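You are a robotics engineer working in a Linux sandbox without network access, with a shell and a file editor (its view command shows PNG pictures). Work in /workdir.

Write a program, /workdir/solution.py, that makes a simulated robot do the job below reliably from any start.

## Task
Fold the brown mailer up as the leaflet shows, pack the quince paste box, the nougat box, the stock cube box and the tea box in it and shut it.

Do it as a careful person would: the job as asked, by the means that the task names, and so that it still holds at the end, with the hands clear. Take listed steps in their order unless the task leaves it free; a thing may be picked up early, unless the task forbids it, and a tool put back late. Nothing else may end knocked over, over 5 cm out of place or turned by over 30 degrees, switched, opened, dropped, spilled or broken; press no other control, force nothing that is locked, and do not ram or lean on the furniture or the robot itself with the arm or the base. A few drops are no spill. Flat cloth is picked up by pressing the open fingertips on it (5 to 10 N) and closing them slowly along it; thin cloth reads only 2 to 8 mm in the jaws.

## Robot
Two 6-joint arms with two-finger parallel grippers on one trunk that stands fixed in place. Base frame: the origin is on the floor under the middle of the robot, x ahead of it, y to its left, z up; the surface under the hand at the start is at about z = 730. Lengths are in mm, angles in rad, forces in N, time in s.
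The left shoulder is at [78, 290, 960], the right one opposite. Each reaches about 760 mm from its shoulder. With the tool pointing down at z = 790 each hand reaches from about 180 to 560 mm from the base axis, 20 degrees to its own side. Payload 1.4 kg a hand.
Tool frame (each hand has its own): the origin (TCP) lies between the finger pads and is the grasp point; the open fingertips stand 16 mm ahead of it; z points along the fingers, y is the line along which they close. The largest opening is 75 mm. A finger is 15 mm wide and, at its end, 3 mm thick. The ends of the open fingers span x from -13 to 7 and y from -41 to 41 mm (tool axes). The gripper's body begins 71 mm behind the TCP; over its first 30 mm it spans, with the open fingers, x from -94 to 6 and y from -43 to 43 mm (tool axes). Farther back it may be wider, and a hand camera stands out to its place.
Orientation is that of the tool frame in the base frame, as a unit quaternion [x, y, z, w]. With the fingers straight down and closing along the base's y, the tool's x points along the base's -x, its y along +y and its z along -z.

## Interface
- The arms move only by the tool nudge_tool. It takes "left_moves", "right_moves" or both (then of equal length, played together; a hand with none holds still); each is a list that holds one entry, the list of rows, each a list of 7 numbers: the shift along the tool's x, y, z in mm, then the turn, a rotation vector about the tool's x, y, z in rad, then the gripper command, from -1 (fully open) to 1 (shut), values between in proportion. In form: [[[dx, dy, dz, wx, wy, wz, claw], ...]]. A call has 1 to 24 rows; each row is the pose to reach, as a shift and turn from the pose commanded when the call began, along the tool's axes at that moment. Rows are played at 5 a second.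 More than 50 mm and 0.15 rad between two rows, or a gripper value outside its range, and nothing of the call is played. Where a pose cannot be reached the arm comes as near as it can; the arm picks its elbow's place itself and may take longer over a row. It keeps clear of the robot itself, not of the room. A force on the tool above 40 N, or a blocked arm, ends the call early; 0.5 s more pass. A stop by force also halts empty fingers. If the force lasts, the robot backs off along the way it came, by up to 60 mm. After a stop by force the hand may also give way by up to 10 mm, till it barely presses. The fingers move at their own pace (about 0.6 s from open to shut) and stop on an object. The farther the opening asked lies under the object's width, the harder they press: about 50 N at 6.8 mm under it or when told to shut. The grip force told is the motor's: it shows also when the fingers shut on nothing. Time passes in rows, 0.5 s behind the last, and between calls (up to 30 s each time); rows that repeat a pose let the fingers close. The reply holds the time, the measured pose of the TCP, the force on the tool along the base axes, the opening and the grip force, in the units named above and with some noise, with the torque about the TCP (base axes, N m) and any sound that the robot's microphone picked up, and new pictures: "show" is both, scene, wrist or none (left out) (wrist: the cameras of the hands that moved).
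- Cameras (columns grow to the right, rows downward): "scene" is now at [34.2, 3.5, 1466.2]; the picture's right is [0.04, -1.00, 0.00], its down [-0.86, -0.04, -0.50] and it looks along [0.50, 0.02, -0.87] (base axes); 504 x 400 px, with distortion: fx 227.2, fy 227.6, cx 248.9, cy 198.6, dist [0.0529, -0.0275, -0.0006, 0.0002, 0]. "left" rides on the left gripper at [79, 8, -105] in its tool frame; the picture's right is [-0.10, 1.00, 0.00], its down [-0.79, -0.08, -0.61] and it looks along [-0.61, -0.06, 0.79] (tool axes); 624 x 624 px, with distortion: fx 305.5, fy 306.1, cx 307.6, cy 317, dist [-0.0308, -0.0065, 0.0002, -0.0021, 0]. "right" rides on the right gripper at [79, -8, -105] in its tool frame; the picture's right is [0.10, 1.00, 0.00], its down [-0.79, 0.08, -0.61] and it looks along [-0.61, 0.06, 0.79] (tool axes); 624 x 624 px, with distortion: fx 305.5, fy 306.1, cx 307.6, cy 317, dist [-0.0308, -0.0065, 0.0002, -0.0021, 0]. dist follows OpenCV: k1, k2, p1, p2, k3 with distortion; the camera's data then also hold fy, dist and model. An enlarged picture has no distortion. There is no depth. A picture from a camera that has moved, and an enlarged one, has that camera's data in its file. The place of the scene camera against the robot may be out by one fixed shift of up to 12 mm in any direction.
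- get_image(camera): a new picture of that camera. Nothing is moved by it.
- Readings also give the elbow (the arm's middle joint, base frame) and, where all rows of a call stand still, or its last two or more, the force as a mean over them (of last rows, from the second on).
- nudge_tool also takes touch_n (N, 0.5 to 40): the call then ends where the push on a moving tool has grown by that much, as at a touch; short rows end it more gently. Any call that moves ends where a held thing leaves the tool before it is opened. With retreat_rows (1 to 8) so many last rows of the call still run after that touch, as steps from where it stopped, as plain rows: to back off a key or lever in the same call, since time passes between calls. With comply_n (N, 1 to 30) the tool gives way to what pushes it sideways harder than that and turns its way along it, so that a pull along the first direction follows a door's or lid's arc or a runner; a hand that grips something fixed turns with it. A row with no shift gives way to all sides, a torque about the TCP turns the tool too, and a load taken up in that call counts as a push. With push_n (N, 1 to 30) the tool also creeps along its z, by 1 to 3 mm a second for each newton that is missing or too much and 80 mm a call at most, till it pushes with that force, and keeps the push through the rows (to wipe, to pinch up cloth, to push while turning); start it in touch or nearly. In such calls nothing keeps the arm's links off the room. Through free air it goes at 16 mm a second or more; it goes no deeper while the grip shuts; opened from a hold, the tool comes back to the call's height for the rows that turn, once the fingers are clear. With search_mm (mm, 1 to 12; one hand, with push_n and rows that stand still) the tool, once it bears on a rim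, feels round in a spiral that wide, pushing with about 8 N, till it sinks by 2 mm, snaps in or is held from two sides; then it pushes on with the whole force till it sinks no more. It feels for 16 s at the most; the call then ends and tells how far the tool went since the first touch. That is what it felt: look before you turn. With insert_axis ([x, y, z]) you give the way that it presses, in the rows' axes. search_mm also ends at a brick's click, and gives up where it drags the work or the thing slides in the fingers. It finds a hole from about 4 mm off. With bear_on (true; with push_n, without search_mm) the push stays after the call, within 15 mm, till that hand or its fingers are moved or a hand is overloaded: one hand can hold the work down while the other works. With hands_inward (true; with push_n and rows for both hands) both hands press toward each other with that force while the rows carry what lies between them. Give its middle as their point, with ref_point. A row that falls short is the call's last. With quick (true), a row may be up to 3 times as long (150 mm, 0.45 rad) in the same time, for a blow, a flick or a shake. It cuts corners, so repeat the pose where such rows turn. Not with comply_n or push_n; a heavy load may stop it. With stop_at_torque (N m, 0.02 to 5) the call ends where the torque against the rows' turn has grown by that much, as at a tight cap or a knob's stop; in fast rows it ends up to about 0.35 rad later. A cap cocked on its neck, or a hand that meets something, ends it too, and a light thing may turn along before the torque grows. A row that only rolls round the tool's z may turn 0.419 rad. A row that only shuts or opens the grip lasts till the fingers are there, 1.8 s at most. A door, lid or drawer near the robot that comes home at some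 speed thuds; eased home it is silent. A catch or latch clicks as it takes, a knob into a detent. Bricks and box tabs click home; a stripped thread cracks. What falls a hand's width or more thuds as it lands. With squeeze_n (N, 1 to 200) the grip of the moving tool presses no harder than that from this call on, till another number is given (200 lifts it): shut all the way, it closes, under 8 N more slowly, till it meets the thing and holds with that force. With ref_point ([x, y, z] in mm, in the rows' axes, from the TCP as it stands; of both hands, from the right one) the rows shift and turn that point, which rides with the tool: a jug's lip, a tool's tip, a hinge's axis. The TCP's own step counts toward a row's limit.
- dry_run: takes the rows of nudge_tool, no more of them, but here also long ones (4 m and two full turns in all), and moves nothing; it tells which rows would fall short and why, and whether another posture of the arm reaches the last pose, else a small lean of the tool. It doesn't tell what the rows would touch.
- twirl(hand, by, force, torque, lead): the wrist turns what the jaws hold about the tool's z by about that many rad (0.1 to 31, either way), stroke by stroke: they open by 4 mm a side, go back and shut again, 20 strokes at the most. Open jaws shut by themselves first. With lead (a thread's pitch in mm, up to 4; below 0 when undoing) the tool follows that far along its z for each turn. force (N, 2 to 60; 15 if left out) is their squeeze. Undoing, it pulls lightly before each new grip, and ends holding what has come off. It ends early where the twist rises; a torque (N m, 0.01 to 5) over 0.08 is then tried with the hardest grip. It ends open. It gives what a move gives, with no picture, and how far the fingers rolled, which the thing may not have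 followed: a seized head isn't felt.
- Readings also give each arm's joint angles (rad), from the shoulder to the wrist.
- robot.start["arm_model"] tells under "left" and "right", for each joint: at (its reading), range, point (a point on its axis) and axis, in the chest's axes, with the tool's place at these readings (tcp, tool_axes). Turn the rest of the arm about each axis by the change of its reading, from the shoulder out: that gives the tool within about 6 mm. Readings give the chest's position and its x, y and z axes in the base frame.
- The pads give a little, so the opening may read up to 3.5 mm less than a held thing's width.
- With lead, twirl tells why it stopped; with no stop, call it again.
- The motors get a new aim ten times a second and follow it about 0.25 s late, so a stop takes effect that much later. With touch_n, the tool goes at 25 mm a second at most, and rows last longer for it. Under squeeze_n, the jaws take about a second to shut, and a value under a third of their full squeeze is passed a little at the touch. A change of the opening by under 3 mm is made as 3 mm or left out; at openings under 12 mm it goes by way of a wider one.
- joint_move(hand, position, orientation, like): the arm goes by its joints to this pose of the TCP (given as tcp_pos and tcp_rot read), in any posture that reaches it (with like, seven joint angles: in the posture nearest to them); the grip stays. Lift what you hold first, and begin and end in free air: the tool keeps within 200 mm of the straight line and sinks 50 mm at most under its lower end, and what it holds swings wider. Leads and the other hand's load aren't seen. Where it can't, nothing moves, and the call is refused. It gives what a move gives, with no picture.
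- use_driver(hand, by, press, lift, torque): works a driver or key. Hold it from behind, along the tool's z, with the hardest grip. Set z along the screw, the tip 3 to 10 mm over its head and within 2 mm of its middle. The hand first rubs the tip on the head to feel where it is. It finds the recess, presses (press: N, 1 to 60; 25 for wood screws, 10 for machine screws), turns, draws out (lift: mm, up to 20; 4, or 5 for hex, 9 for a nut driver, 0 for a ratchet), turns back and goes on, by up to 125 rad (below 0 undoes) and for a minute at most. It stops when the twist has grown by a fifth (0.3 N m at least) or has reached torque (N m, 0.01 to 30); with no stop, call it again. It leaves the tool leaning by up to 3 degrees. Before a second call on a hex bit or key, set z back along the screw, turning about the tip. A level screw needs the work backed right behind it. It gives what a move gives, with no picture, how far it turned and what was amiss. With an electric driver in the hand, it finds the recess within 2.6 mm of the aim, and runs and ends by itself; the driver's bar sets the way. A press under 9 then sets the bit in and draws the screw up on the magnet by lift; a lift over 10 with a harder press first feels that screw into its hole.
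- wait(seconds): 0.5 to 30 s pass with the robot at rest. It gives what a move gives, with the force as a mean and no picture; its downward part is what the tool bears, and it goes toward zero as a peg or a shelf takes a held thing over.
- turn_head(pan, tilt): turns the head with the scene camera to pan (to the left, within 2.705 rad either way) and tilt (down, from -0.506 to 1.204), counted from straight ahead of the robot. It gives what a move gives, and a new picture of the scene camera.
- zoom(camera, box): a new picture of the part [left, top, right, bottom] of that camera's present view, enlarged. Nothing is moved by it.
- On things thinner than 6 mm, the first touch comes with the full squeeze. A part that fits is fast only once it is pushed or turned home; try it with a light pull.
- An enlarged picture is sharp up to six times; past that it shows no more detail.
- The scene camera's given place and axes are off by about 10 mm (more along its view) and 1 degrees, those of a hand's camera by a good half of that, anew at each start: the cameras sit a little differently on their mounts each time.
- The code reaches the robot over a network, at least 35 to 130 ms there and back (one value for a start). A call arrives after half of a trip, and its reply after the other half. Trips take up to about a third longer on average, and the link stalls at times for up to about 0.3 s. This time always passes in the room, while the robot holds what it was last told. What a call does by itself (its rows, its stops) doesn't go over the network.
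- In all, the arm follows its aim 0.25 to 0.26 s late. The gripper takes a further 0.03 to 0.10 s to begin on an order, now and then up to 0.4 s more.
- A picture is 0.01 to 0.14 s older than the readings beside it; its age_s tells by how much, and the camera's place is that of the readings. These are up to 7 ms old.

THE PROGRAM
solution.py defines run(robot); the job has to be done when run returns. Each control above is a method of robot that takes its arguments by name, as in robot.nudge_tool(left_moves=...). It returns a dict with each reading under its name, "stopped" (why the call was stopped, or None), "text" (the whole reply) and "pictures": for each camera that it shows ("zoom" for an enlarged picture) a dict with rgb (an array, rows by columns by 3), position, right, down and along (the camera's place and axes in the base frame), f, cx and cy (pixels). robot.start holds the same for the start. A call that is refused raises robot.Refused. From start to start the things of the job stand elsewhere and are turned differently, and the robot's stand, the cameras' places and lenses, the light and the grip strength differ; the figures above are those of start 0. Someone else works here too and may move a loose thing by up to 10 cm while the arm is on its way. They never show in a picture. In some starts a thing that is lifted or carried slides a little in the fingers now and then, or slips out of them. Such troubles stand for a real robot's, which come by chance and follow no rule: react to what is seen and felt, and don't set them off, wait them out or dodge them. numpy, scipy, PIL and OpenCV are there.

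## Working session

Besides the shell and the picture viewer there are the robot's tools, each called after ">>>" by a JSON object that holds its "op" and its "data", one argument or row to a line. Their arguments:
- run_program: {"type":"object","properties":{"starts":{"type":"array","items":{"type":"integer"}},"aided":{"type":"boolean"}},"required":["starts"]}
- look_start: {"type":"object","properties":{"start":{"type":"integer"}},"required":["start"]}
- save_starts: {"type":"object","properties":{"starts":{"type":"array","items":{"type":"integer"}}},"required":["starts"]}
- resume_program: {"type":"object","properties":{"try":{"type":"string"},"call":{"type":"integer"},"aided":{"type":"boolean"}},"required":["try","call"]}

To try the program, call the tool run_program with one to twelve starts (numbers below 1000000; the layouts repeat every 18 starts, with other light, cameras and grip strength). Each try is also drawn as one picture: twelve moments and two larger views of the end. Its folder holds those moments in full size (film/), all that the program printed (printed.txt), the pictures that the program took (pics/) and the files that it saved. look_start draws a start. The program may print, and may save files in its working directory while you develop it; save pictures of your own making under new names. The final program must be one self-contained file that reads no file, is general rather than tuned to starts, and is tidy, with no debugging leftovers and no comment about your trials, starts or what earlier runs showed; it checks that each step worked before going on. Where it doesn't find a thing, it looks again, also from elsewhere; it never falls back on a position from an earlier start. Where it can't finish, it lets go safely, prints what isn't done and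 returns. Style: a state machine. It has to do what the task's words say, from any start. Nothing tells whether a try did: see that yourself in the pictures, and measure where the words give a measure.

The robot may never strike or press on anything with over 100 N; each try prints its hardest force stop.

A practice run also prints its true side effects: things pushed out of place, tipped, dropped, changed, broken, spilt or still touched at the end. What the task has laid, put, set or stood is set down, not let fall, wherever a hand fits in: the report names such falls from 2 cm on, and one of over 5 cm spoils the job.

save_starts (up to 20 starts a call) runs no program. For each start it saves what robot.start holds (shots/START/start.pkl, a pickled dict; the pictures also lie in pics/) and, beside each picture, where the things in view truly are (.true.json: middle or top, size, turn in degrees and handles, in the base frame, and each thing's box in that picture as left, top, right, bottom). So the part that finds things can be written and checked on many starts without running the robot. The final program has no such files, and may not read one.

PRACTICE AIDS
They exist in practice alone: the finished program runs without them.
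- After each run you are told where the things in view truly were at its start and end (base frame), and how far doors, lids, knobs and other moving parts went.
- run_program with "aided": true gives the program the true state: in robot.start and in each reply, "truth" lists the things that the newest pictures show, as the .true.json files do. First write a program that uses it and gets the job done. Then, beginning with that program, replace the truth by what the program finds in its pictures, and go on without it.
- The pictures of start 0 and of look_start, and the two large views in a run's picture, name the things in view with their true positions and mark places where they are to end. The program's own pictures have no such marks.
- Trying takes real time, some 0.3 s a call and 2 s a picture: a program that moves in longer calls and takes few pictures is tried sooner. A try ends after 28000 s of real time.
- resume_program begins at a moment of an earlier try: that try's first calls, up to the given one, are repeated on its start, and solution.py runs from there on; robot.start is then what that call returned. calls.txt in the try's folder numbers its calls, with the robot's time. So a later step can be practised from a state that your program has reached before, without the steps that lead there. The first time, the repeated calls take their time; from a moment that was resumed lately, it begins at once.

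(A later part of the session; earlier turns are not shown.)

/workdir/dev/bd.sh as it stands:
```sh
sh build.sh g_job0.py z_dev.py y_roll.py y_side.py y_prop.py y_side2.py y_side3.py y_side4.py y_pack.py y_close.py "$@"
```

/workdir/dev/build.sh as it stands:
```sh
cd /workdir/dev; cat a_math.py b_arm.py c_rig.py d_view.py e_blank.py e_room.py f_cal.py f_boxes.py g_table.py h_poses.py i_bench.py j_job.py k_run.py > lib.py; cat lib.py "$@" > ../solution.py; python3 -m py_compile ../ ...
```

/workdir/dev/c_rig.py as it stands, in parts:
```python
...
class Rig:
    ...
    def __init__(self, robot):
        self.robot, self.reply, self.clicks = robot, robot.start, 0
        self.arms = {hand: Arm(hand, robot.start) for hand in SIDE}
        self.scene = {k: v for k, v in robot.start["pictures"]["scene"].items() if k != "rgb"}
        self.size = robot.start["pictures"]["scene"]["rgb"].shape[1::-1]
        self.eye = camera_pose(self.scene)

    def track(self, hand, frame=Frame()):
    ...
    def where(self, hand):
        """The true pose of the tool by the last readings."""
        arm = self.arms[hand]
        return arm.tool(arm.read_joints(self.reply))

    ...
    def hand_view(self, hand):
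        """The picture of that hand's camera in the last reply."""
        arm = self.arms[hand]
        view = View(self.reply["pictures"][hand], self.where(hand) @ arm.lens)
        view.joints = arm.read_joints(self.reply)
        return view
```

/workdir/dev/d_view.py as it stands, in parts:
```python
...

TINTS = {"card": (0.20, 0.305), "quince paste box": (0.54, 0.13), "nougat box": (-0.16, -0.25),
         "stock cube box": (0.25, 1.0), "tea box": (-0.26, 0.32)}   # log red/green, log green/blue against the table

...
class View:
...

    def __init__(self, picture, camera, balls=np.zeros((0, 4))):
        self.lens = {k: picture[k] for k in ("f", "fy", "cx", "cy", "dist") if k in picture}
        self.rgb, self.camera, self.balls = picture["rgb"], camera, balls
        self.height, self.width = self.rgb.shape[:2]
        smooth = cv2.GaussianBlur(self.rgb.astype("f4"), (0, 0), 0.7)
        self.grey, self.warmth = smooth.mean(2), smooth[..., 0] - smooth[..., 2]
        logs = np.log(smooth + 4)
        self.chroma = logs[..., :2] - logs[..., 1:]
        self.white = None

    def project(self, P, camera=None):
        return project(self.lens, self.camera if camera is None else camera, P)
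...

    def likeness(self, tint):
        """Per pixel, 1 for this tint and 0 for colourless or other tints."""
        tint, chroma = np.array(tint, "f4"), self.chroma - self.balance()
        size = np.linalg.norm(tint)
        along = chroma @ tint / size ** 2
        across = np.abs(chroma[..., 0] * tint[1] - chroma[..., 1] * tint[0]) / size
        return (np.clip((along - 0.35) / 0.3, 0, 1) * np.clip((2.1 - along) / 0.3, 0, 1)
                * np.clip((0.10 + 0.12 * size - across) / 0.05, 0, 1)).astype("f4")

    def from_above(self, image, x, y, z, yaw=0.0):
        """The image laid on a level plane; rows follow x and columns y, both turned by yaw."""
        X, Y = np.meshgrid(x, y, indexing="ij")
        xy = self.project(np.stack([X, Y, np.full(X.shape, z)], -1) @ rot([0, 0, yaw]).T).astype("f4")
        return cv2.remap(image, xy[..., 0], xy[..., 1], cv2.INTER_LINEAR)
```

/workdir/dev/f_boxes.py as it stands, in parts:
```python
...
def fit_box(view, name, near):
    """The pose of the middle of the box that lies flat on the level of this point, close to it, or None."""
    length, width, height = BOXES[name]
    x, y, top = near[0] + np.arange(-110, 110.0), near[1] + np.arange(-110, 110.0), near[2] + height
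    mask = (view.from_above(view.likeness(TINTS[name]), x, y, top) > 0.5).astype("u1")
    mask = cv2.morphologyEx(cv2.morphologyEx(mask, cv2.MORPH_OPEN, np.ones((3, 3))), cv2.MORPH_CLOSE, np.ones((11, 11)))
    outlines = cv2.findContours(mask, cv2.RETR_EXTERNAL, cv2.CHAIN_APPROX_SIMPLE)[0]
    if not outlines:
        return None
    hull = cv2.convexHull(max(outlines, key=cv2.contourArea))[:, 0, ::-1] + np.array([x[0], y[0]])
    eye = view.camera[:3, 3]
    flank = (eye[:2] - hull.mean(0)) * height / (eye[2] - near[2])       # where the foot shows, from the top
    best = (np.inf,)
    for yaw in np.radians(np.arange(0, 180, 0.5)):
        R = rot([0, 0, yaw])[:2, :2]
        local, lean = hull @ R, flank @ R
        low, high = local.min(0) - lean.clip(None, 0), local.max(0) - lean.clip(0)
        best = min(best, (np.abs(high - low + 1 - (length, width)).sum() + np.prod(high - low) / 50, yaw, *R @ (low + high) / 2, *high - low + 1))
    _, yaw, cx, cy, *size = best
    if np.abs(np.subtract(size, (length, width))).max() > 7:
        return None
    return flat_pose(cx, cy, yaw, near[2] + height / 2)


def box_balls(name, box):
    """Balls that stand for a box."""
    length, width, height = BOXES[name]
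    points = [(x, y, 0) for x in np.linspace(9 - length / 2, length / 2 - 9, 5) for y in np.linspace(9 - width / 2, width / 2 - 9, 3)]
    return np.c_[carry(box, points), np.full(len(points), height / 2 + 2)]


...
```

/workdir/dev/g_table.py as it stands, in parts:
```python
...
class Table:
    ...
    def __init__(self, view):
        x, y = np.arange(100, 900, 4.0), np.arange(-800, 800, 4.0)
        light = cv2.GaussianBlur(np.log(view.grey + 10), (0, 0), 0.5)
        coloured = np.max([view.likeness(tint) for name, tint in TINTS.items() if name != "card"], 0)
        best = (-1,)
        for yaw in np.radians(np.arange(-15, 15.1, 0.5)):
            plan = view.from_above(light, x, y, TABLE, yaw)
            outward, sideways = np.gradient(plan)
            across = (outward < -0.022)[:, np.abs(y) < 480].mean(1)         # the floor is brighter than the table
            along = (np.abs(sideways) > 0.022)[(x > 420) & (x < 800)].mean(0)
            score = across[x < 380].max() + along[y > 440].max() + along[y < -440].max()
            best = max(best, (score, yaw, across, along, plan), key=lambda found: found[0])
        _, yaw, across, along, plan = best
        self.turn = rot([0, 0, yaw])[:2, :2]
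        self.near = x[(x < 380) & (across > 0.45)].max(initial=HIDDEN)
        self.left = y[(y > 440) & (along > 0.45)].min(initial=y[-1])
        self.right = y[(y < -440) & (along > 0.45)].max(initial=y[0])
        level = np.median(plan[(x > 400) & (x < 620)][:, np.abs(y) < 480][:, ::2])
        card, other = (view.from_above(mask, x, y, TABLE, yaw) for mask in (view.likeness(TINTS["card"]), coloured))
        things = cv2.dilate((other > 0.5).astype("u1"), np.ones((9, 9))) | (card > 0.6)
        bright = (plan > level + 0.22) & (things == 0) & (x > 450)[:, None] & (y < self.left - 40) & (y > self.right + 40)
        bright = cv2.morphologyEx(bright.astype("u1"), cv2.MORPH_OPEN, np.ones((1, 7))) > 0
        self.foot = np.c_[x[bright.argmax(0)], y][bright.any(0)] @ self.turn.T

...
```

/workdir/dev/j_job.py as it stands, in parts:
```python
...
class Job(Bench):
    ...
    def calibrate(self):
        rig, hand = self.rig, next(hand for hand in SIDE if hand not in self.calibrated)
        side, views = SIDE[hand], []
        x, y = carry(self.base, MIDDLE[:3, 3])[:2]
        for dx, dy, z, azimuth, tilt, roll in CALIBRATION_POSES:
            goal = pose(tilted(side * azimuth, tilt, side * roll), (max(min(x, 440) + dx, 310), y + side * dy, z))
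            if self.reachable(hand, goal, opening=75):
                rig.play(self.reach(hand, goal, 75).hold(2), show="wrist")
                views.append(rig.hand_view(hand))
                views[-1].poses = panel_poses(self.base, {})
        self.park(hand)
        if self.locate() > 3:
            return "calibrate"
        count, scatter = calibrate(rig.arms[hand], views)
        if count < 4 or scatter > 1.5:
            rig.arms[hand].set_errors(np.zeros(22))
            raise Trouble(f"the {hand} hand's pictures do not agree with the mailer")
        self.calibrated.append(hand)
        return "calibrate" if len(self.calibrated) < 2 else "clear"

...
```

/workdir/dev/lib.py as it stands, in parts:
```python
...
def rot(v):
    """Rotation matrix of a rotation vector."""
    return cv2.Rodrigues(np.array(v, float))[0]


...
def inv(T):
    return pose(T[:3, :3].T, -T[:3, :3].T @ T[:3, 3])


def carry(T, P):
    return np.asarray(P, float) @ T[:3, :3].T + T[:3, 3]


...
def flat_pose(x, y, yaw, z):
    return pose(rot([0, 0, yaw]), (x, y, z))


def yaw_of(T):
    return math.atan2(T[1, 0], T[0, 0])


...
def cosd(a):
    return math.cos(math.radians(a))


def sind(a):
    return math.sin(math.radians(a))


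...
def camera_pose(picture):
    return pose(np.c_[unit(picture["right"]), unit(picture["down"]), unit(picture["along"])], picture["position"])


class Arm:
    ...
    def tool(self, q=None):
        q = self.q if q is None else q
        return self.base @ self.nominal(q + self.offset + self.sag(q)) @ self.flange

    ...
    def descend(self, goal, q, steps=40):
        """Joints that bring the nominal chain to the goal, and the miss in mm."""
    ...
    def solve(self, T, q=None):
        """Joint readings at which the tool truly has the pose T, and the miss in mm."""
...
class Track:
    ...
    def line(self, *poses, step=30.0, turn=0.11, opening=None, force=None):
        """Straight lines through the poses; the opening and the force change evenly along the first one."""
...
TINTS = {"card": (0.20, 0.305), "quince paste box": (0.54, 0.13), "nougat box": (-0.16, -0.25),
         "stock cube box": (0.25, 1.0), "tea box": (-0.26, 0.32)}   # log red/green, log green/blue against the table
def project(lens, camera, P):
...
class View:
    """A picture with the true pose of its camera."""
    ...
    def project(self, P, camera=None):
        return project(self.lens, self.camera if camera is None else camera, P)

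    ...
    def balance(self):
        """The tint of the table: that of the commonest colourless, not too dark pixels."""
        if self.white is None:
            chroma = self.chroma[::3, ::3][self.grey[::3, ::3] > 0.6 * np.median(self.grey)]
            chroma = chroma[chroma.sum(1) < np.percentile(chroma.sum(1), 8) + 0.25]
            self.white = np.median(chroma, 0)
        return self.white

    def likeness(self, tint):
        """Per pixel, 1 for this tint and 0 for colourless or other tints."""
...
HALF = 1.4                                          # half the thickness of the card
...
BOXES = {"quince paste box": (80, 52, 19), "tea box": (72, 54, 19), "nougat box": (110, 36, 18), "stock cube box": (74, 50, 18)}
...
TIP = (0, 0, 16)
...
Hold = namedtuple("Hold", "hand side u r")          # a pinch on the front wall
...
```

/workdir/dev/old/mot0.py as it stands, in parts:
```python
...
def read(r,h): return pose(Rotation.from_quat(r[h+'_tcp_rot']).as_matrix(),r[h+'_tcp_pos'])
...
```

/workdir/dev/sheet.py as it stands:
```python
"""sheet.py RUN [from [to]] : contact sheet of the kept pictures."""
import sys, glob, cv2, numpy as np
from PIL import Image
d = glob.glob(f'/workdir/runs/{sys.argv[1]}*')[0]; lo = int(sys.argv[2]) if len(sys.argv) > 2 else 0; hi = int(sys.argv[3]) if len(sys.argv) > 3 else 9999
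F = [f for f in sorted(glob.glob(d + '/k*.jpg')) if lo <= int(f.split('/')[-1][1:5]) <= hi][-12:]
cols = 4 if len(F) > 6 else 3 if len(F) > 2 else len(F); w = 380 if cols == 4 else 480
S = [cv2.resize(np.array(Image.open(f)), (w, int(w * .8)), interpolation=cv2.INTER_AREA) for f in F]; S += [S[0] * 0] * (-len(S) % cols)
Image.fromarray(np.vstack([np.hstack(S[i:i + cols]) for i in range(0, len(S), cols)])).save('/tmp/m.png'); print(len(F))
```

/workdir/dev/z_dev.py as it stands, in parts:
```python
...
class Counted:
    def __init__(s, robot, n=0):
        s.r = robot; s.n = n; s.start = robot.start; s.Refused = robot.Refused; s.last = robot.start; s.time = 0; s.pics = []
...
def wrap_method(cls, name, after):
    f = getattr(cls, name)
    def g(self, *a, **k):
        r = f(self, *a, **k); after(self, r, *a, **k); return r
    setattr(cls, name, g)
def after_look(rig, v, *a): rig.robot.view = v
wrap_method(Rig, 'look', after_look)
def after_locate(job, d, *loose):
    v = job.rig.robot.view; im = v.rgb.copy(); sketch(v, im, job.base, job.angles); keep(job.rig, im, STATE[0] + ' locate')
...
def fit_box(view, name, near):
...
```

View /tmp/m.png

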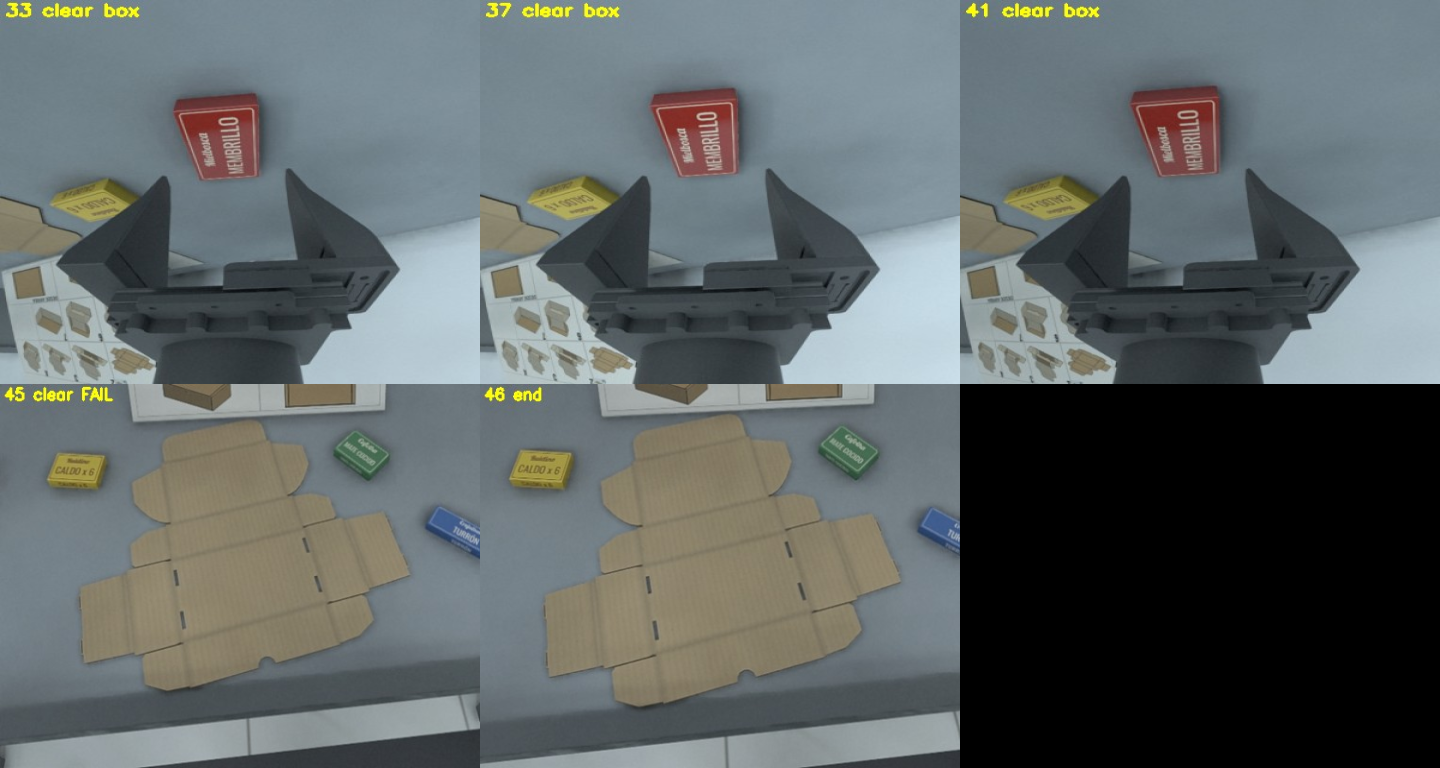

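```bash
cd /workdir/dev; ls ../runs/073_start11/pics | sed -n '30,70p' | tr '\n' ' '; cat > dv.py <<'E'
"""offline helpers"""
from lib import *
import pickle, glob, json, os
from PIL import Image
np.set_printoptions(precision=2, suppress=True, linewidth=190)
def rundir(r): return glob.glob(f'/workdir/runs/{r}*')[0]
def load(r, n):
    """job as at the last checkpoint at or before call n"""
    f = [f for f in sorted(glob.glob(rundir(r) + '/ck*.pkl')) if int(f.split('/')[-1][2:6]) <= n][-1]
    st = pickle.load(open(f, 'rb'))
    def mk(c, d): o = c.__new__(c); o.__dict__.update(d); return o
    job = mk(Job, st['job']); job.rig = mk(Rig, st['rig']); job.rig.arms = {h: mk(Arm, d) for h, d in st['arms'].items()}
    job.table = job.table and mk(Table, job.table); job.hold = job.hold and Hold(*job.hold); return job
def show(ims, cols=3, w=480):
    S = [cv2.resize(np.asarray(i) if np.ndim(i) == 3 else np.dstack([(255 * np.asarray(i, float).clip(0, 1)).astype('u1')] * 3), (w, int(w * .8)), interpolation=cv2.INTER_AREA) for i in ims]; cols = min(cols, len(S)); S += [S[0] * 0] * (-len(S) % cols)
    Image.fromarray(np.vstack([np.hstack(S[i:i + cols]) for i in range(0, len(S), cols)])).save('/tmp/m.png')
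E
cat ../runs/073_start11/calls.txt | sed -n 31,35p | cut -c1-200
```

```text
020_right.png 022_right.json 022_right.png 023_right.json 023_right.png 025_right.json 025_right.png 029_right.json 029_right.png 030_right.json 030_right.png 031_right.json 031_right.png 034_zoom.json 034_zoom.png 035_zoom.json 035_zoom.png 037_zoom.json 037_zoom.png 038_zoom.json 038_zoom.png 039_zoom.json 039_zoom.png 040_zoom.json 040_zoom.png 041_zoom.json 041_zoom.png 042_zoom.json 042_zoom.png 043_zoom.json 043_zoom.png 044_left.json 044_left.png 047_zoom.json 047_zoom.png 048_zoom.json 048_zoom.png 049_left.json 049_left.png 052_zoom.json 052_zoom.png 31 73.9 s zoom
32 74.0 s zoom
33 77.2 s nudge_tool
34 80.0 s nudge_tool
35 80.0 s zoom
```

```bash
cd /workdir/dev; cat >> dv.py <<'E'
def pic(r, name):
    f = rundir(r) + '/pics/' + name; j = json.load(open(f + '.json')); j['rgb'] = np.array(Image.open(f + '.png').convert('RGB')); return j
def view(r, n):
    d = pickle.load(open(rundir(r) + f'/v{n:04d}.pkl', 'rb')); return View(dict(d['lens'], rgb=cv2.imdecode(d['png'], 1)), d['camera'], d['balls'])
E
python3 - <<'E'
s=open('z_dev.py').read()
s=s.replace("def after_look(rig, v, *a): rig.robot.view = v","""def after_look(rig, v, *a):
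    rig.robot.view = v; pickle.dump(dict(lens=v.lens, png=cv2.imencode('.png', v.rgb)[1], camera=v.camera, balls=v.balls), open(f'v{rig.robot.n:04d}.pkl', 'wb'))
wrap_method(Rig, 'hand_view', after_look)""")
open('z_dev.py','w').write(s)
E
python3 - <<'E'
from dv import *
j=pic('073','044_left'); print({k:v for k,v in j.items() if k!='rgb'})
v=View(j,camera_pose(j)); print(v.balance())
for y,x in ((170,300),(200,320),(250,330),(165,330),(200,400)): print(v.rgb[y,x], v.chroma[y,x]-v.balance())
show([v.rgb,v.likeness(TINTS['quince paste box'])])
E
```

```text
{'position': [489.7, 478.1, 879.5], 'right': [0.5242, 0.8494, 0.0615], 'down': [0.476, -0.3521, 0.8059], 'along': [0.7062, -0.3931, -0.5888], 'f': 305.5, 'cx': 307.6, 'cy': 317.0, 'fy': 306.1, 'dist': [-0.0308, -0.0065, 0.0002, -0.0021, 0], 'model': 'radial', 'age_s': 0.017}
[-0.16 -0.08]
[83 35 34] [0.99 0.1 ]
[107  39  38] [1.11 0.11]
[130  98  94] [0.44 0.13]
[81 34 34] [0.96 0.08]
[ 92 109 120] [-0.01 -0.01]
```

View /tmp/m.png

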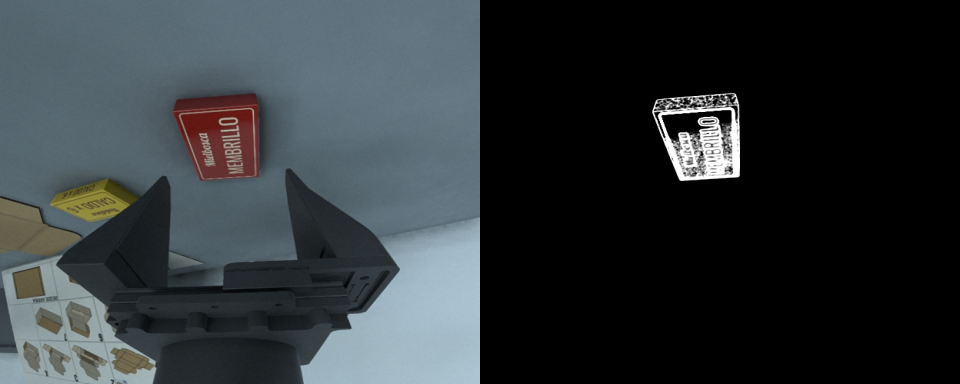

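```bash
cd /workdir/dev; python3 - <<'E'
from dv import *
for n in (0,3,5,8,11,14,16):
  st=pickle.load(open(f'/workdir/shots/{n}/start.pkl','rb'))
  for cam in ('left','right'):
    p=st['pictures'][cam]; v=View(p,camera_pose(p)); tj=json.load(open(f'/workdir/shots/{n}/pics/000_{cam}.true.json')); th=tj if isinstance(tj,list) else tj.get('things',tj.get('truth'))
    out=[]
    for t in th:
        if t['name'] in BOXES:
            b=[t[k] for k in t if 'box' in k or 'pix' in k]
            if not b or not b[0]: continue
            l,tp,r,bt=[int(max(0,x)) for x in b[0]]
            c=(v.chroma[tp:bt,l:r]-v.balance()).reshape(-1,2)
            if len(c)<400: continue
            m=np.linalg.norm(c,axis=1); k=(m>np.percentile(m,75))&(m<np.percentile(m,95))
            out.append(f"{t['name'][:4]} {np.median(c[k],0)}")
    print(n,cam,v.balance(),*out)
E
```

```text
0 left [0.01 0.05] quin [0.76 0.1 ] noug [-0.43 -0.51] stoc [0.19 1.1 ] tea  [-0.44  0.41]
0 right [-0.01  0.02] quin [0.69 0.08] noug [-0.46 -0.53]
3 left [-0.02  0.07] quin [0.91 0.1 ] stoc [0.21 1.44] tea  [-0.42  0.42]
3 right [0.   0.07] noug [-0.38 -0.5 ] tea  [-0.42  0.39]
5 left [-0.02 -0.06] quin [0.73 0.08] noug [-0.4  -0.51] stoc [0.21 1.34] tea  [-0.47  0.4 ]
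5 right [-0.03 -0.07] quin [0.69 0.07] noug [-0.36 -0.48] stoc [0.2  1.21] tea  [-0.42  0.37]
8 left [-0.07 -0.03] quin [0.89 0.08] stoc [0.23 1.26] tea  [-0.5   0.44]
8 right [-0.07 -0.04] quin [0.79 0.07] noug [-0.38 -0.49] tea  [-0.43  0.4 ]
11 left [-0.16 -0.07] quin [0.83 0.08] stoc [0.22 1.03] tea  [-0.38  0.36]
11 right [-0.03 -0.02] quin [0.63 0.08] noug [-0.33 -0.46] tea  [-0.37  0.39]
14 left [-0.04 -0.01] quin [0.85 0.08] stoc [0.2  1.09] tea  [-0.42  0.38]
14 right [-0.03  0.  ] quin [0.76 0.07] noug [-0.37 -0.49] stoc [0.21 1.08] tea  [-0.45  0.4 ]
16 left [0.03 0.03] noug [-0.35 -0.48] stoc [0.2  1.25] tea  [-0.4   0.37]
16 right [0.01 0.02] quin [0.73 0.08] noug [-0.39 -0.5 ] tea  [-0.44  0.4 ]
```

```bash
cd /workdir/dev; python3 - <<'E'
import re
s=open('d_view.py').read()
s=s.replace('''TINTS = {"card": (0.20, 0.305), "quince paste box": (0.54, 0.13), "nougat box": (-0.16, -0.25),
         "stock cube box": (0.25, 1.0), "tea box": (-0.26, 0.32)}''','''TINTS = {"card": (0.20, 0.305), "quince paste box": (0.56, 0.07), "nougat box": (-0.19, -0.26),
         "stock cube box": (0.18, 1.0), "tea box": (-0.29, 0.29)}''')
a=s.index("    def likeness"); b=s.index("    def from_above")
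s=s[:a]+'''    def likeness(self, name):
        """Per pixel, 1 for the tint of this thing and 0 for colourless or other tints."""
        tint, chroma = np.array(TINTS[name], "f4"), self.chroma - self.balance()
        size = np.linalg.norm(tint)
        along = chroma @ tint / size ** 2
        across = np.abs(chroma[..., 0] * tint[1] - chroma[..., 1] * tint[0]) / size
        if name == "card":
            fits = np.clip((2.1 - along) / 0.3, 0, 1) * np.clip((0.144 - across) / 0.05, 0, 1)
        else:
            fits = np.clip((0.1 + 0.15 * size * along - across) / 0.05, 0, 1)
        return (np.clip((along - 0.35) / 0.3, 0, 1) * fits).astype("f4")

'''+s[b:]
s=s.replace("def __init__(self, picture, camera, balls=np.zeros((0, 4))):","def __init__(self, picture, camera, balls=np.zeros((0, 4)), white=None):").replace("self.white = None\n\n    def project","self.white = white\n\n    def project")
open('d_view.py','w').write(s)
for f in ('e_blank.py','e_room.py','f_boxes.py','g_table.py'):
    s=open(f).read(); s=re.sub(r'likeness\(TINTS\[(.*?)\]\)',r'likeness(\1)',s)
    s=s.replace('[view.likeness(tint) for name, tint in TINTS.items() if name != "card"]','[view.likeness(name) for name in BOXES]'); open(f,'w').write(s)
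s=open('f_boxes.py').read()
a=s.index("    hull = cv2.convexHull"); b=s.index("def box_balls")
s=s[:a]+'''    hull = np.concatenate([c for c in outlines if cv2.contourArea(c) > 0.2 * max(map(cv2.contourArea, outlines))] or outlines)
    hull = cv2.convexHull(hull)[:, 0, ::-1] + np.array([x[0], y[0]])
    eye, ways = view.camera[:3, 3], np.array([(cosd(a), sind(a)) for a in range(0, 360, 6)]).T
    shrink = (eye[2] - top) / (eye[2] - near[2])                 # the box's foot shows this much nearer to the camera
    rim = np.array([(1, 1), (1, -1), (-1, -1), (-1, 1)]) * (length / 2 - 2, width / 2 - 2)

    def misses(x):
        """By how much the box at x reaches farther than the patch of colour, in each direction."""
        lid = rim @ rot([0, 0, x[2]])[:2, :2].T + x[:2]
        return (np.r_[lid, eye[:2] + (lid - eye[:2]) * shrink] @ ways).max(0) + x[3] - (hull @ ways).max(0)

    fits = [least_squares(misses, [*(hull.min(0) + hull.max(0)) / 2, yaw, 1.5], loss="cauchy", x_scale=(1, 1, 0.03, 1), max_nfev=30,
                          bounds=([-np.inf] * 3 + [-1.5], [np.inf] * 3 + [4])) for yaw in np.radians(np.arange(0, 180, 30))]
    best = min(fits, key=lambda fit: fit.cost)
    if np.percentile(np.abs(best.fun), 70) > 2:
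        return None
    return flat_pose(*best.x[:3], near[2] + height / 2)


'''+s[b:]
open('f_boxes.py','w').write(s)
s=open('c_rig.py').read()
s=s.replace('view = View(self.reply["pictures"][hand], self.where(hand) @ arm.lens)','view = View(self.reply["pictures"][hand], self.where(hand) @ arm.lens, white=self.white.get(hand))')
s=s.replace("        self.eye = camera_pose(self.scene)\n","        self.eye, self.white = camera_pose(self.scene), {}      # the table's tint in each hand's camera\n")
open('c_rig.py','w').write(s)
s=open('j_job.py').read()
s=s.replace("        self.calibrated.append(hand)\n","        rig.white[hand] = np.median([view.balance() for view in views], 0)\n        self.calibrated.append(hand)\n")
open('j_job.py','w').write(s)
E
sh build.sh z_dev.py; python3 - <<'E'
from dv import *
import time
job=load('073',30); arm=job.rig.arms['left']
j=pic('073','044_left'); T=camera_pose(j)@inv(arm.mount); q=arm.solve(T)[0]; q=arm.descend(T,q)[0]
v=View(j,arm.tool(q)@arm.lens); t0=time.time(); b=fit_box(v,'quince paste box',np.array([595,422,730.])); print(b[:3,3],math.degrees(yaw_of(b)),time.time()-t0)
for name,f,near in (('quince paste box','038',(595,422)),('tea box','040',(586,-180)),('nougat box','042',(431,-303)),('stock cube box','043',(600,258))):
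    for g in range(34,44):
        try: j=pic('073','%03d_zoom'%g)
        except: continue
        if j['f']<600: continue
        b=fit_box(View(j,job.rig.eye),name,np.r_[near,730.])
        if b is not None: print(name,g,b[:3,3],math.degrees(yaw_of(b)))
E
```

```text
[594.82 419.71 739.5 ] 153.48320644361382 0.051522254943847656
quince paste box 37 [594.52 421.71 739.5 ] 153.10551423107236
tea box 34 [ 585.58 -180.2   739.5 ] 40.65402625862014
tea box 39 [ 585.41 -180.14  739.5 ] 40.61402532062446
nougat box 41 [ 431.01 -303.39  739.  ] 50.079179814867786
stock cube box 34 [600.15 254.51 739.  ] 79.07289662223569
stock cube box 43 [599.66 257.94 739.  ] 80.89295698250704
```

>>> {"op": "run_program", "data": {
  "starts": [11],
  "aided": true
}}

```text
start 11: the program ran to its end; ended at 231 s after 123 calls; force stops 1, the hardest at 40 N; side effects: ob box front is still touched; ob box back is still touched; picture: runs/074_start11/film.png
truly, at the start (base frame, mm): brown mailer middle [392.0, 9.0, 731.0], turned -80.0 degrees; quince paste box middle [584.0, 423.0, 739.0], turned 153.0 degrees; brown mailer inside top [396.0, 10.0, 733.0], turned -80.0 degrees; nougat box middle [426.0, -305.0, 739.0], turned -129.0 degrees; stock cube box middle [591.0, 259.0, 739.0], turned -99.0 degrees; tea box middle [580.0, -180.0, 739.0], turned -139.0 degrees; brown mailer left inner wall middle [360.0, 197.0, 731.0], turned to 0.0 degrees (shut 90.0, open 0.0); brown mailer left wall top middle [365.0, 166.0, 731.0], turned to 0.0 degrees (shut 90.0, open 0.0); brown mailer left outer wall middle [370.0, 135.0, 731.0], turned to -0.0 degrees (shut 90.0, open 0.0); brown mailer left front ear middle [289.0, 113.0, 731.0], turned to -0.0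 degrees (shut 90.0, open 0.0); brown mailer left back ear middle [454.0, 142.0, 731.0], turned to 0.0 degrees (shut 90.0, open 0.0); brown mailer right front ear middle [330.0, -123.0, 731.0], turned to -0.0 degrees (shut 90.0, open 0.0); brown mailer front wall middle [309.0, -5.0, 731.0], turned to 0.0 degrees (shut 90.0, open 0.0); brown mailer right outer wall middle [414.0, -116.0, 731.0], turned to -0.0 degrees (shut 90.0, open 0.0); brown mailer left lid wing middle [541.0, 145.0, 731.0], turned to 0.0 degrees (shut 90.0, open 0.0); brown mailer right wall top middle [419.0, -147.0, 731.0], turned to 0.0 degrees (shut 90.0, open 0.0)
truly, at the end (base frame, mm): brown mailer middle [391.0, -88.0, 789.0], turned 14.0 degrees; quince paste box middle [324.0, 433.0, 739.0], turned -180.0 degrees; brown mailer inside top [390.0, -86.0, 785.0], turned 14.0 degrees; nougat box middle [466.0, -437.0, 739.0], turned -179.0 degrees; stock cube box middle [448.0, 434.0, 739.0], turned 179.0 degrees; tea box middle [326.0, -438.0, 739.0], turned -179.0 degrees; brown mailer front wall middle [391.0, -92.0, 874.0], turned to 5.7 degrees (shut 90.0, open 0.0); brown mailer back wall middle [383.0, -55.0, 733.0], turned to 84.6 degrees (shut 90.0, open 0.0); brown mailer left back ear middle [267.0, -86.0, 732.0], turned to 1.1 degrees (shut 90.0, open 0.0); brown mailer lid middle [363.0, 25.0, 732.0], turned to 0.8 degrees (shut 90.0, open 0.0); brown mailer left outer wall middle [267.0, -118.0, 788.0], turned to 0.6 degrees (shut 90.0, open 0.0); brown mailer left front ear middle [275.0, -121.0, 872.0], turned to 0.0 degrees (shut 90.0, open 0.0); brown mailer left lid wing middle [258.0, 0.0, 732.0], turned to 0.5 degrees (shut 90.0, open 0.0); brown mailer right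 front ear middle [507.0, -63.0, 874.0], turned to 0.0 degrees (shut 90.0, open 0.0); brown mailer left wall top middle [236.0, -126.0, 788.0], turned to 0.0 degrees (shut 90.0, open 0.0); brown mailer right back ear middle [499.0, -28.0, 734.0], turned to 1.2 degrees (shut 90.0, open 0.0)
truly, parts that move: brown mailer left inner wall turns from 90 (shut) to 0 (open) degrees: 0 at the start, 0 to 0 on the way, -0 at the end; brown mailer left wall top turns from 90 (shut) to 0 (open) degrees: 0 at the start, 0 to 0 on the way, 0 at the end; brown mailer left outer wall turns from 90 (shut) to 0 (open) degrees: -0 at the start, -0 to 3.2 on the way, 0.6 at the end; brown mailer left front ear turns from 90 (shut) to 0 (open) degrees: -0 at the start, -0 to -0 on the way, 0 at the end; brown mailer left back ear turns from 90 (shut) to 0 (open) degrees: 0 at the start, -1.5 to 1.1 on the way, 1.1 at the end; brown mailer right front ear turns from 90 (shut) to 0 (open) degrees: -0 at the start, -0 to -0 on the way, 0 at the end; brown mailer front wall turns from 90 (shut) to 0 (open) degrees: 0 at the start, 0 to 9.1 on the way, 5.7 at the end; brown mailer right outer wall turns from 90 (shut) to 0 (open) degrees: -0 at the start, -0 to 1.2 on the way, 1.2 at the end
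!! 121 walls a move was cut short: stopped in row 23 (left hand): the force on the tool passed its limit at 40 N (the readi walls:1556,play:384
Not done: walls: a move was cut short: stopped in row 23 (left hand): the force on the tool passed its limit at 40 N (the readings are from after the stop); the commanded pose is now the measured one
```

```bash
cd /workdir/dev; sed -n '/== clear/,$p' ../runs/074_start11/log.txt | grep -v "park$" | cut -c1-200 | awk '/== clear/{c++} c<2||c>4||/==|w=|!!/' | grep -v "line set_down" | tail -48; python3 sheet.py 074 100
```

```text
[49]   play r:10 w=52.1 lag=[-2.  1. -2.] F=[-4. -1.  1.] line pick
[50]   play r:3 w=52.1 lag=[-3.  1. -7.] F=[-4. -3. -2.] line pick
[51]   play r:11 w=52.1 lag=[-4.  2. -0.] F=[ 3. -0. -1.] line clear
[53]   play r:5 w=75.0 lag=[-3. -0. -1.] F=[ 2. -0. -2.] line clear
== clear call 54 t=108 cpu=7
[63]   play r:10 w=64.0 lag=[-4.  0. -2.] F=[-2.  0.  1.] line pick
[64]   play r:10 w=35.2 lag=[-2.  0. -1.] F=[ 1. -0.  2.] line pick
[65]   play r:3 w=35.2 lag=[-2.  1. -3.] F=[-0.  0. -2.] line pick
[66]   play r:8 w=35.2 lag=[-1. -0. -0.] F=[-5.  1.  0.] line clear
[68]   play r:5 w=60.3 lag=[-1.  0. -3.] F=[-1.  0. -2.] line clear
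== clear call 69 t=125 cpu=7
[78]   play l:15 w=75.0 lag=[ 0. -4.  3.] F=[ 2.  1. -0.] line pick
[79]   play l:10 w=49.3 lag=[ 2. -3.  4.] F=[-4.  0.  0.] line pick
[80]   play l:3 w=49.3 lag=[-10.  -3. -19.] F=[ 0.  0. -1.] line pick
[81]   play l:13 w=49.3 lag=[-0. -1. -3.] F=[ 5.  0. -2.] line clear
[83]   play l:5 w=74.1 lag=[1. 1. 2.] F=[-1. -0. -1.] line clear
== clear call 84 t=144 cpu=8
[86]   fit_box quince paste box (array([334.4, 433.8, 739.5]), -0.0) | true [324.0, 433.0, 739.0] -180.0 0
[88]   fit_box tea box (array([ 329.7, -435.2,  739.5]), 0.2) | true [326.0, -438.0, 739.0] -179.0 0
[90]   fit_box nougat box (array([ 469.9, -435.8,  739. ]), 0.3) | true [466.0, -437.0, 739.0] -179.0 0
[92]   fit_box stock cube box (array([458.7, 434. , 739. ]), -1.4) | true [448.0, 434.0, 739.0] 179.0 0
== place call 92 t=144 cpu=8
[93]   locate [399.5  10.7] turn 9.4 d=0.0 share=0.96  | true [392.0, 9.0, 731.0] -80.0 0 
[94]   play r:15 w=14.3 lag=[1. 6. 0.] F=[-2. -3. -0.] line place
[95]   locate [399.5  10.6] turn 9.4 d=0.1 share=0.95  | true [392.0, 9.0, 731.0] -80.0 0 
[98]   play r:72 w=14.3 lag=[ 2. -7. -3.] F=[ 0.  0. -1.] line place
== place call 99 t=170 cpu=9
[103]   locate [408.2 -11. ] turn 14.9 d=269.1 share=0.96  | true [401.0, -12.0, 732.0] -75.0 0 
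[104]   play r:15 w=13.9 lag=[1. 2. 0.] F=[-7. -3. -0.] line place
[105]   locate [408.  -11.1] turn 14.9 d=0.2 share=0.93  | true [401.0, -12.0, 732.0] -75.0 0 
[108]   play r:72 w=13.9 lag=[ 0. -2. -3.] F=[-1. -0. -1.] line place
== place call 109 t=195 cpu=10
[110]   locate [ 406.3 -141.9] turn 103.4 d=26.8 share=0.94  | true [400.0, -143.0, 732.0] 14.0 0 
== lift call 110 t=195 cpu=10
[111]   play l:18 w=0.0 lag=[ 0.  0. -1.] F=[-2.  1.  1.] line approach
[112]   locate [ 406.4 -141.8] turn 103.4 d=0.2 share=0.92  | true [400.0, -143.0, 732.0] 14.0 0 
[113]   play l:12 w=0.0 lag=[-4.  1. -3.] F=[-2.  4. 16.] line lift
[114]   play r:9 w=49.9 lag=[-1. -1. -4.] F=[-1.  0.  1.] line approach
[115]   locate [ 406.5 -141.8] turn 103.4 d=0.2 share=0.92  | true [400.0, -143.0, 732.0] 14.0 0 
[118]   play r:61 w=49.9 lag=[-3.  0. -1.] F=[-0. -1. -2.] line lift
[119]   locate [ 406.4 -142. ] turn 103.4 d=0.2 share=0.77 base=22 | true [399.0, -139.0, 752.0] 14.0 21 back=21 Louter=3
== walls call 119 t=220 cpu=10
[120]   play r:24 w=2.2 lag=[-2. -0. -1.] F=[-0. -1.  0.] line walls
   <121> stops so far: 1, the hardest at 40 N | stopped in row 23 (left hand): the force on the tool passed its limit at 40 N (the readings are from after the stop); the commanded pose is now the meas
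!! walls Trouble('a move was cut short: stopped in row 23 (left hand): the force on the tool passed its limit at 40 N (the readings are from after the stop); the commanded pose is now the measured one
[122] FAIL [391.0, -88.0, 789.0] 14.0 85 back=85 front=6
[123] END [391.0, -88.0, 789.0] 14.0 85 back=85 front=6
time 230.7
8
```

View /tmp/m.png

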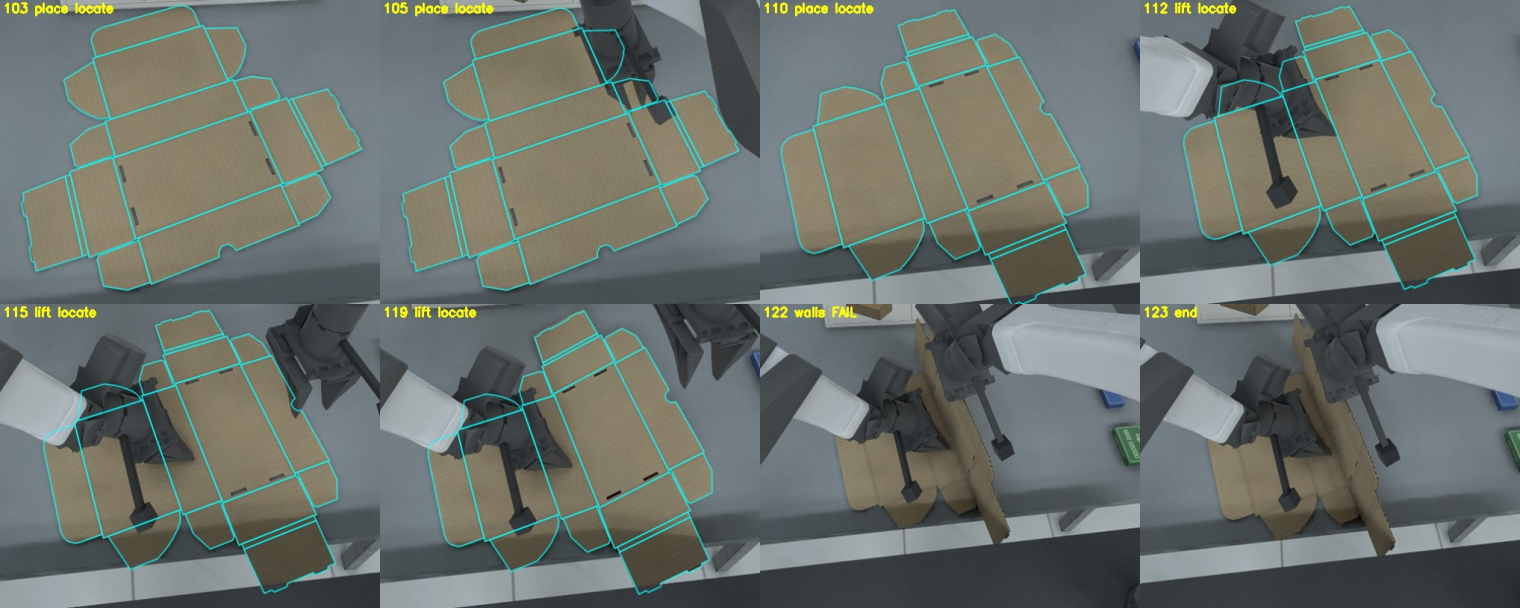

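```bash
cd /workdir/dev; ls -t old | head -40 | tr '\n' ' '; grep -ln "132" old/*.py | tr '\n' ' '; ls ../runs/074_start11/film; grep -n "12[01] " ../runs/074_start11/calls.txt
```

```text
z_dev.py f_boxes.py f_cal.py e_room.py e_blank.py d_view.py c_rig.py b_arm.py a_math.py x39.py x38.py x37.py x36.py y_close.py x35.py r11.py r10.py x34.py x33.py r9.py x32.py y_pack.py x31.py y_side4.py r8.py x30.py x29.py y_side3.py x28.py x27.py y_side2.py g_job0.py old_f_cal.py old_e_blank.py y_side.py x26.py y_prop.py x25.py x24.py x23.py old/kin.py old/y_roll.py 00_0s.png
01_21s.png
02_33s.png
03_55s.png
04_73s.png
05_86s.png
06_105s.png
07_119s.png
08_142s.png
09_174s.png
10_200s.png
11_231s.png
120:120 225.6 s nudge_tool
121:121 230.7 s nudge_tool
```

```bash
cd /workdir/dev; cat old/y_roll.py | cut -c1-230; grep -l "y_roll\|def roll" ../runs/0*/solution.py | tail -3; for r in 040 041 042 043 044 045 046 047 048; do grep -il "pin" ../runs/${r}_start11/printed.txt; done
```

```text
def pin2(job, hand, u, v, pitch, N, H=0, lean=0.2):
    rig, at, way = job.rig, job.at, job.way
    R = axes(way(-lean, -cosd(pitch), -sind(pitch)), x=way(1, 0, 0))
    P = lambda w: job.grip(R, (0, 0, 16), at(u, v, w))
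    rig.play(rig.track(hand).swing(P(70), 0).line(P(12), step=15).hold(1).line(P(4), step=3).press(way(0, -H, -N)).hold(1))
def hold_front(job, be, al, lean=27, u=0, r=24):
    d = np.array([0, -cosd(al), sind(al)]); P = np.array([u, 56.5 - 113 * cosd(be), HALF + 113 * sind(be)]) + r * d
    R = axes(job.way(*(-d * cosd(lean) - np.array([sind(lean), 0, 0]))), x=job.way(1, 0, 0))
    return job.grip(R, (0, 0, 16), job.at(*P))
def load_front(job, al, fv, fw, M=0, r=24):
    F = np.array([0, fv, fw]); m = np.cross(-r * np.array([0, -cosd(al), sind(al)]), F) + np.array([-M, 0, 0])
    return np.r_[job.way(*F), job.way(*m)]
def roll_rows(job, t, angles):
    for be in angles:
        H = min(10, be / 9, 10 - (be - 110) / 10); V = 2.7
        t.line(hold_front(job, be, min(be, 132)), step=12, force=load_front(job, be, H * cosd(be) + V * sind(be), V * cosd(be) - H * sind(be)))
    return t
def unroll_rows(job, t):
    for be in (130, 120, 110, 100, 90, 80):
        f = (be - 80) / 60; t.line(hold_front(job, be, be), step=12, force=load_front(job, be, f * (8 * cosd(be) + 2 * sind(be)), f * (2 * cosd(be) - 8 * sind(be))))
    return t
../runs/072_start26/solution.py
../runs/073_start11/solution.py
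../runs/074_start11/solution.py
```

```bash
cd /workdir; grep -l "pin2(" runs/0*/solution.py | tr '\n' ' '; f=$(grep -l "    pin2(" runs/0*/solution.py | tail -1); echo $f; awk '/^def run\(robot\)/{p=NR} {a[NR]=$0} END{for(i=p;i<=NR;i++)print a[i]}' $f | cut -c1-260 | tail -32; cut -c1-200 $(dirname $f)/printed.txt | head -30
```

```text
runs/034_start11/solution.py runs/035_start11/solution.py runs/036_start11/solution.py runs/037_start11/solution.py runs/038_start11/solution.py runs/039_start11/solution.py runs/040_start11/solution.py runs/041_start11/solution.py runs/042_start11/solution.py runs/043_start11/solution.py runs/044_start11/solution.py runs/045_start11/solution.py runs/046_start11/solution.py runs/047_start11/solution.py runs/048_start11/solution.py runs/049_start11/solution.py runs/050_start11/solution.py runs/051_start11/solution.py runs/052_start11/solution.py runs/053_start11/solution.py runs/054_start11/solution.py runs/055_start11/solution.py runs/056_start11/solution.py runs/057_start11/solution.py runs/058_start11/solution.py runs/059_start11/solution.py runs/060_start11/solution.py runs/061_start11/solution.py runs/062_start11/solution.py runs/063_start11/solution.py runs/064_start11/solution.py runs/065_start11/solution.py runs/066_start11/solution.py runs/067_start11/solution.py runs/068_start11/solution.py runs/069_start11/solution.py runs/070_start11/solution.py runs/071_start11/solution.py runs/072_start18/solution.py runs/072_start19/solution.py runs/072_start20/solution.py runs/072_start21/solution.py runs/072_start22/solution.py runs/072_start23/solution.py runs/072_start24/solution.py runs/072_start25/solution.py runs/072_start26/solution.py runs/035_start11/solution.py
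        lift_base(job, 'left', (1, 0, 0))
        checkpoint(job, 'lifted')
        rig.play(rig.track('left').line(hold_front(job, 24, 24, r=75), opening=36).hold(1)); tell(job, 'left', 'before')
        rig.play(rig.track('left').line(hold_front(job, 22, 22), step=12).hold(1)); tell(job, 'left', 'in')
        rig.play(rig.track('left').hold(4, 0)); tell(job, 'left', 'shut'); print(rig.reply['left_gripper_width'], rig.reply['left_finger_force'])
        checkpoint(job, 'pinched')
        def roll(t, be):
            H = 2 + 6 * be / 138; V = 2.7
            return t.line(hold_front(job, be, be), step=12, force=load_front(job, be, H * cosd(be) + V * sind(be), V * cosd(be) - H * sind(be)))
        for goal in (45, 75, 105):
            t = rig.track('left')
            for be in (goal - 20, goal - 10, goal): roll(t, be)
            rig.play(t.hold(1)); tell(job, 'left', f'roll{goal}', goal != 75)
        unpin(job, 'right', (0, 140, 60)); job.park('right')
        for be in (115, 128, 138, 143):
            rig.play(roll(rig.track('left'), be).hold(1)); tell(job, 'left', f'roll{be}', be == 143)
        t = rig.track('left')
        for be in (130, 120, 110, 100, 90, 80):
            f = (be - 80) / 60; t.line(hold_front(job, be, be), step=12, force=load_front(job, be, f * (8 * cosd(be) + 2 * sind(be)), f * (2 * cosd(be) - 8 * sind(be))))
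        rig.play(t.hold(1)); tell(job, 'left', 'back')
        for goal in (50, 20, 0):
            t = rig.track('left')
            for be in (goal + 20, goal + 10, goal):
                M = min(300, (80 - be) * 13); t.line(hold_front(job, be, 80), step=12, force=load_front(job, 80, 0, -2 - M / 113 / max(cosd(be), .5), M))
            rig.play(t.hold(1)); tell(job, 'left', f'down{goal}', goal != 20)
        checkpoint(job, 'down')
        for al in (100, 112, 120):
            rig.play(rig.track('left').line(hold_front(job, 0, al), force=load_front(job, al, 0, -6, 300)).hold(1)); tell(job, 'left', f'front{al}', al == 120)
        rig.play(rig.track('left').line(hold_front(job, 0, 90), force=load_front(job, 90, 0, -6, 130)).hold(1)); tell(job, 'left', f'front90')
        checkpoint(job, 'up')
    finally:
        sheets()
lift10.0 tip [  35. -105.   30.] lag [-1.  1. -0.] F [-1. -9. -0.] [54]  [401.0, 158.0, 740.0] 166.0 8 back=8 front=3
lift20.0 tip [ 35. -98.  57.] lag [-0.  0. -1.] F [ 1. -9. -1.] [56]  [401.0, 157.0, 747.0] 166.0 16 back=16 front=7 Router=2
lift30.0 tip [ 35. -87.  82.] lag [-0. -1. -2.] F [  3. -10.   3.] [58]  [400.0, 153.0, 756.0] 166.0 26 back=26 front=7 Router=3
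lift40.0 tip [ 34. -72. 106.] lag [-1. -2. -2.] F [-0. -9.  3.] [60]  [399.0, 148.0, 764.0] 166.0 35 back=35 front=7 Router=3
lift50.0 tip [ 34. -54. 126.] lag [-1. -4. -2.] F [-0. -8.  4.] [62]  [397.0, 143.0, 771.0] 166.0 44 back=44 front=7 Router=3
lift60.0 tip [ 34. -34. 142.] lag [-1. -7. -3.] F [ 1. -7.  5.] [64]  [396.0, 137.0, 777.0] 166.0 52 back=52 front=10 Router=3
lift70.0 tip [ 34. -15. 154.] lag [ -1. -14.  -4.] F [ 0. -7.  8.] [66]  [395.0, 131.0, 781.0] 166.0 59 back=59 front=11 Router=3
rel tip [  38. -130.  154.] lag [ 3. -2. -2.] F [ 0.  1. -1.] [68]  [401.0, 155.0, 751.0] 166.0 20 back=20 Router=3
CHECKPOINT lifted call 68
before tip [  -1. -115.   79.] lag [-1.  0.  1.] F [1. 2. 3.] [70]  [401.0, 155.0, 751.0] 166.0 20 back=20 Router=3
in tip [  2. -71.  52.] lag [ 2. -1. -0.] F [-1. -3. -2.] [72]  [401.0, 156.0, 751.0] 166.0 20 back=20 Router=3
shut tip [  2. -71.  52.] lag [ 2. -1. -1.] F [-1. -1. -1.] [74]  [401.0, 155.0, 751.0] 166.0 21 back=21 Router=3
2.2 53.1
CHECKPOINT pinched call 74
roll45 tip [  2. -37. 102.] lag [2. 3. 4.] F [-2. -6.  2.] [76]  [397.0, 142.0, 773.0] 166.0 46 back=46 front=-3 Router=4
roll75 tip [  3.  20. 137.] lag [ 3. -1.  3.] F [ 1. -5.  5.] [78]  [392.0, 120.0, 788.0] 166.0 73 back=72 front=3 Lbe=-2 Rbe=-3 Router=3
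roll105 tip [  3.  94. 135.] lag [3. 2. 1.] F [ 1. -1.  9.] [80]  [385.0, 90.0, 787.0] 166.0 105 back=104 Router=2
   <81> right hand out of reach, approached as far as the arm can: row 2 (row 2: the arm would meet the other arm; short by 17.0 mm and 0.052 rad)
Traceback (most recent call last):
  File "solution.py", line 925, in run
    unpin(job, 'right', (0, 140, 60)); job.park('right')
    ~~~~~^^^^^^^^^^^^^^^^^^^^^^^^^^^^
  File "solution.py", line 856, in unpin
    rig.play(rig.track(hand).press((0, 0, 0)).line(shifted(T, UP * 10), shifted(T, job.way(*back))))
    ~~~~~~~~^^^^^^^^^^^^^^^^^^^^^^^^^^^^^^^^^^^^^^^^^^^^^^^^^^^^^^^^^^^^^^^^^^^^^^^^^^^^^^^^^^^^^^^^
  File "solution.py", line 352, in play
```

```bash
cd /workdir/dev; python3 - <<'E'
from dv import *
job=load('074',119); v=view('074',115); im=v.rgb.copy()
v2=view('074',122)
def crop(v,P,h=70):
    c=v.project(P).astype(int); im=cv2.resize(v.rgb,None,fx=4,fy=4,interpolation=cv2.INTER_CUBIC)
    for u in (-25,): 
        for vv,col in ((56.5,(255,0,0)),(73,(0,255,255))):
            a,b=[((v.project(carry(job.base,(uu,vv,HALF)))+.5)*4).astype(int) for uu in (-60,20)]; cv2.line(im,tuple(a.tolist()),tuple(b.tolist()),col,1)
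    return (255*(im[4*(c[1]-h):4*(c[1]+h),4*(c[0]-int(h*1.25)):4*(c[0]+int(h*1.25))]/255.)**.7).astype('u1')
P=carry(job.base,(-25,73,0)); show([crop(v,P),crop(view('074',119),P),crop(v2,P)])
arm=job.rig.arms['left']; print(carry(inv(job.base)@job.rig.where('left'),TIP), job.rig.reply['left_contact_force'], arm.q)
E
```

```text
[-29.08  75.21  -0.78] [-1.4, 3.6, 15.2] [ 0.69  0.82  1.98 -0.32  1.16  1.08]
```

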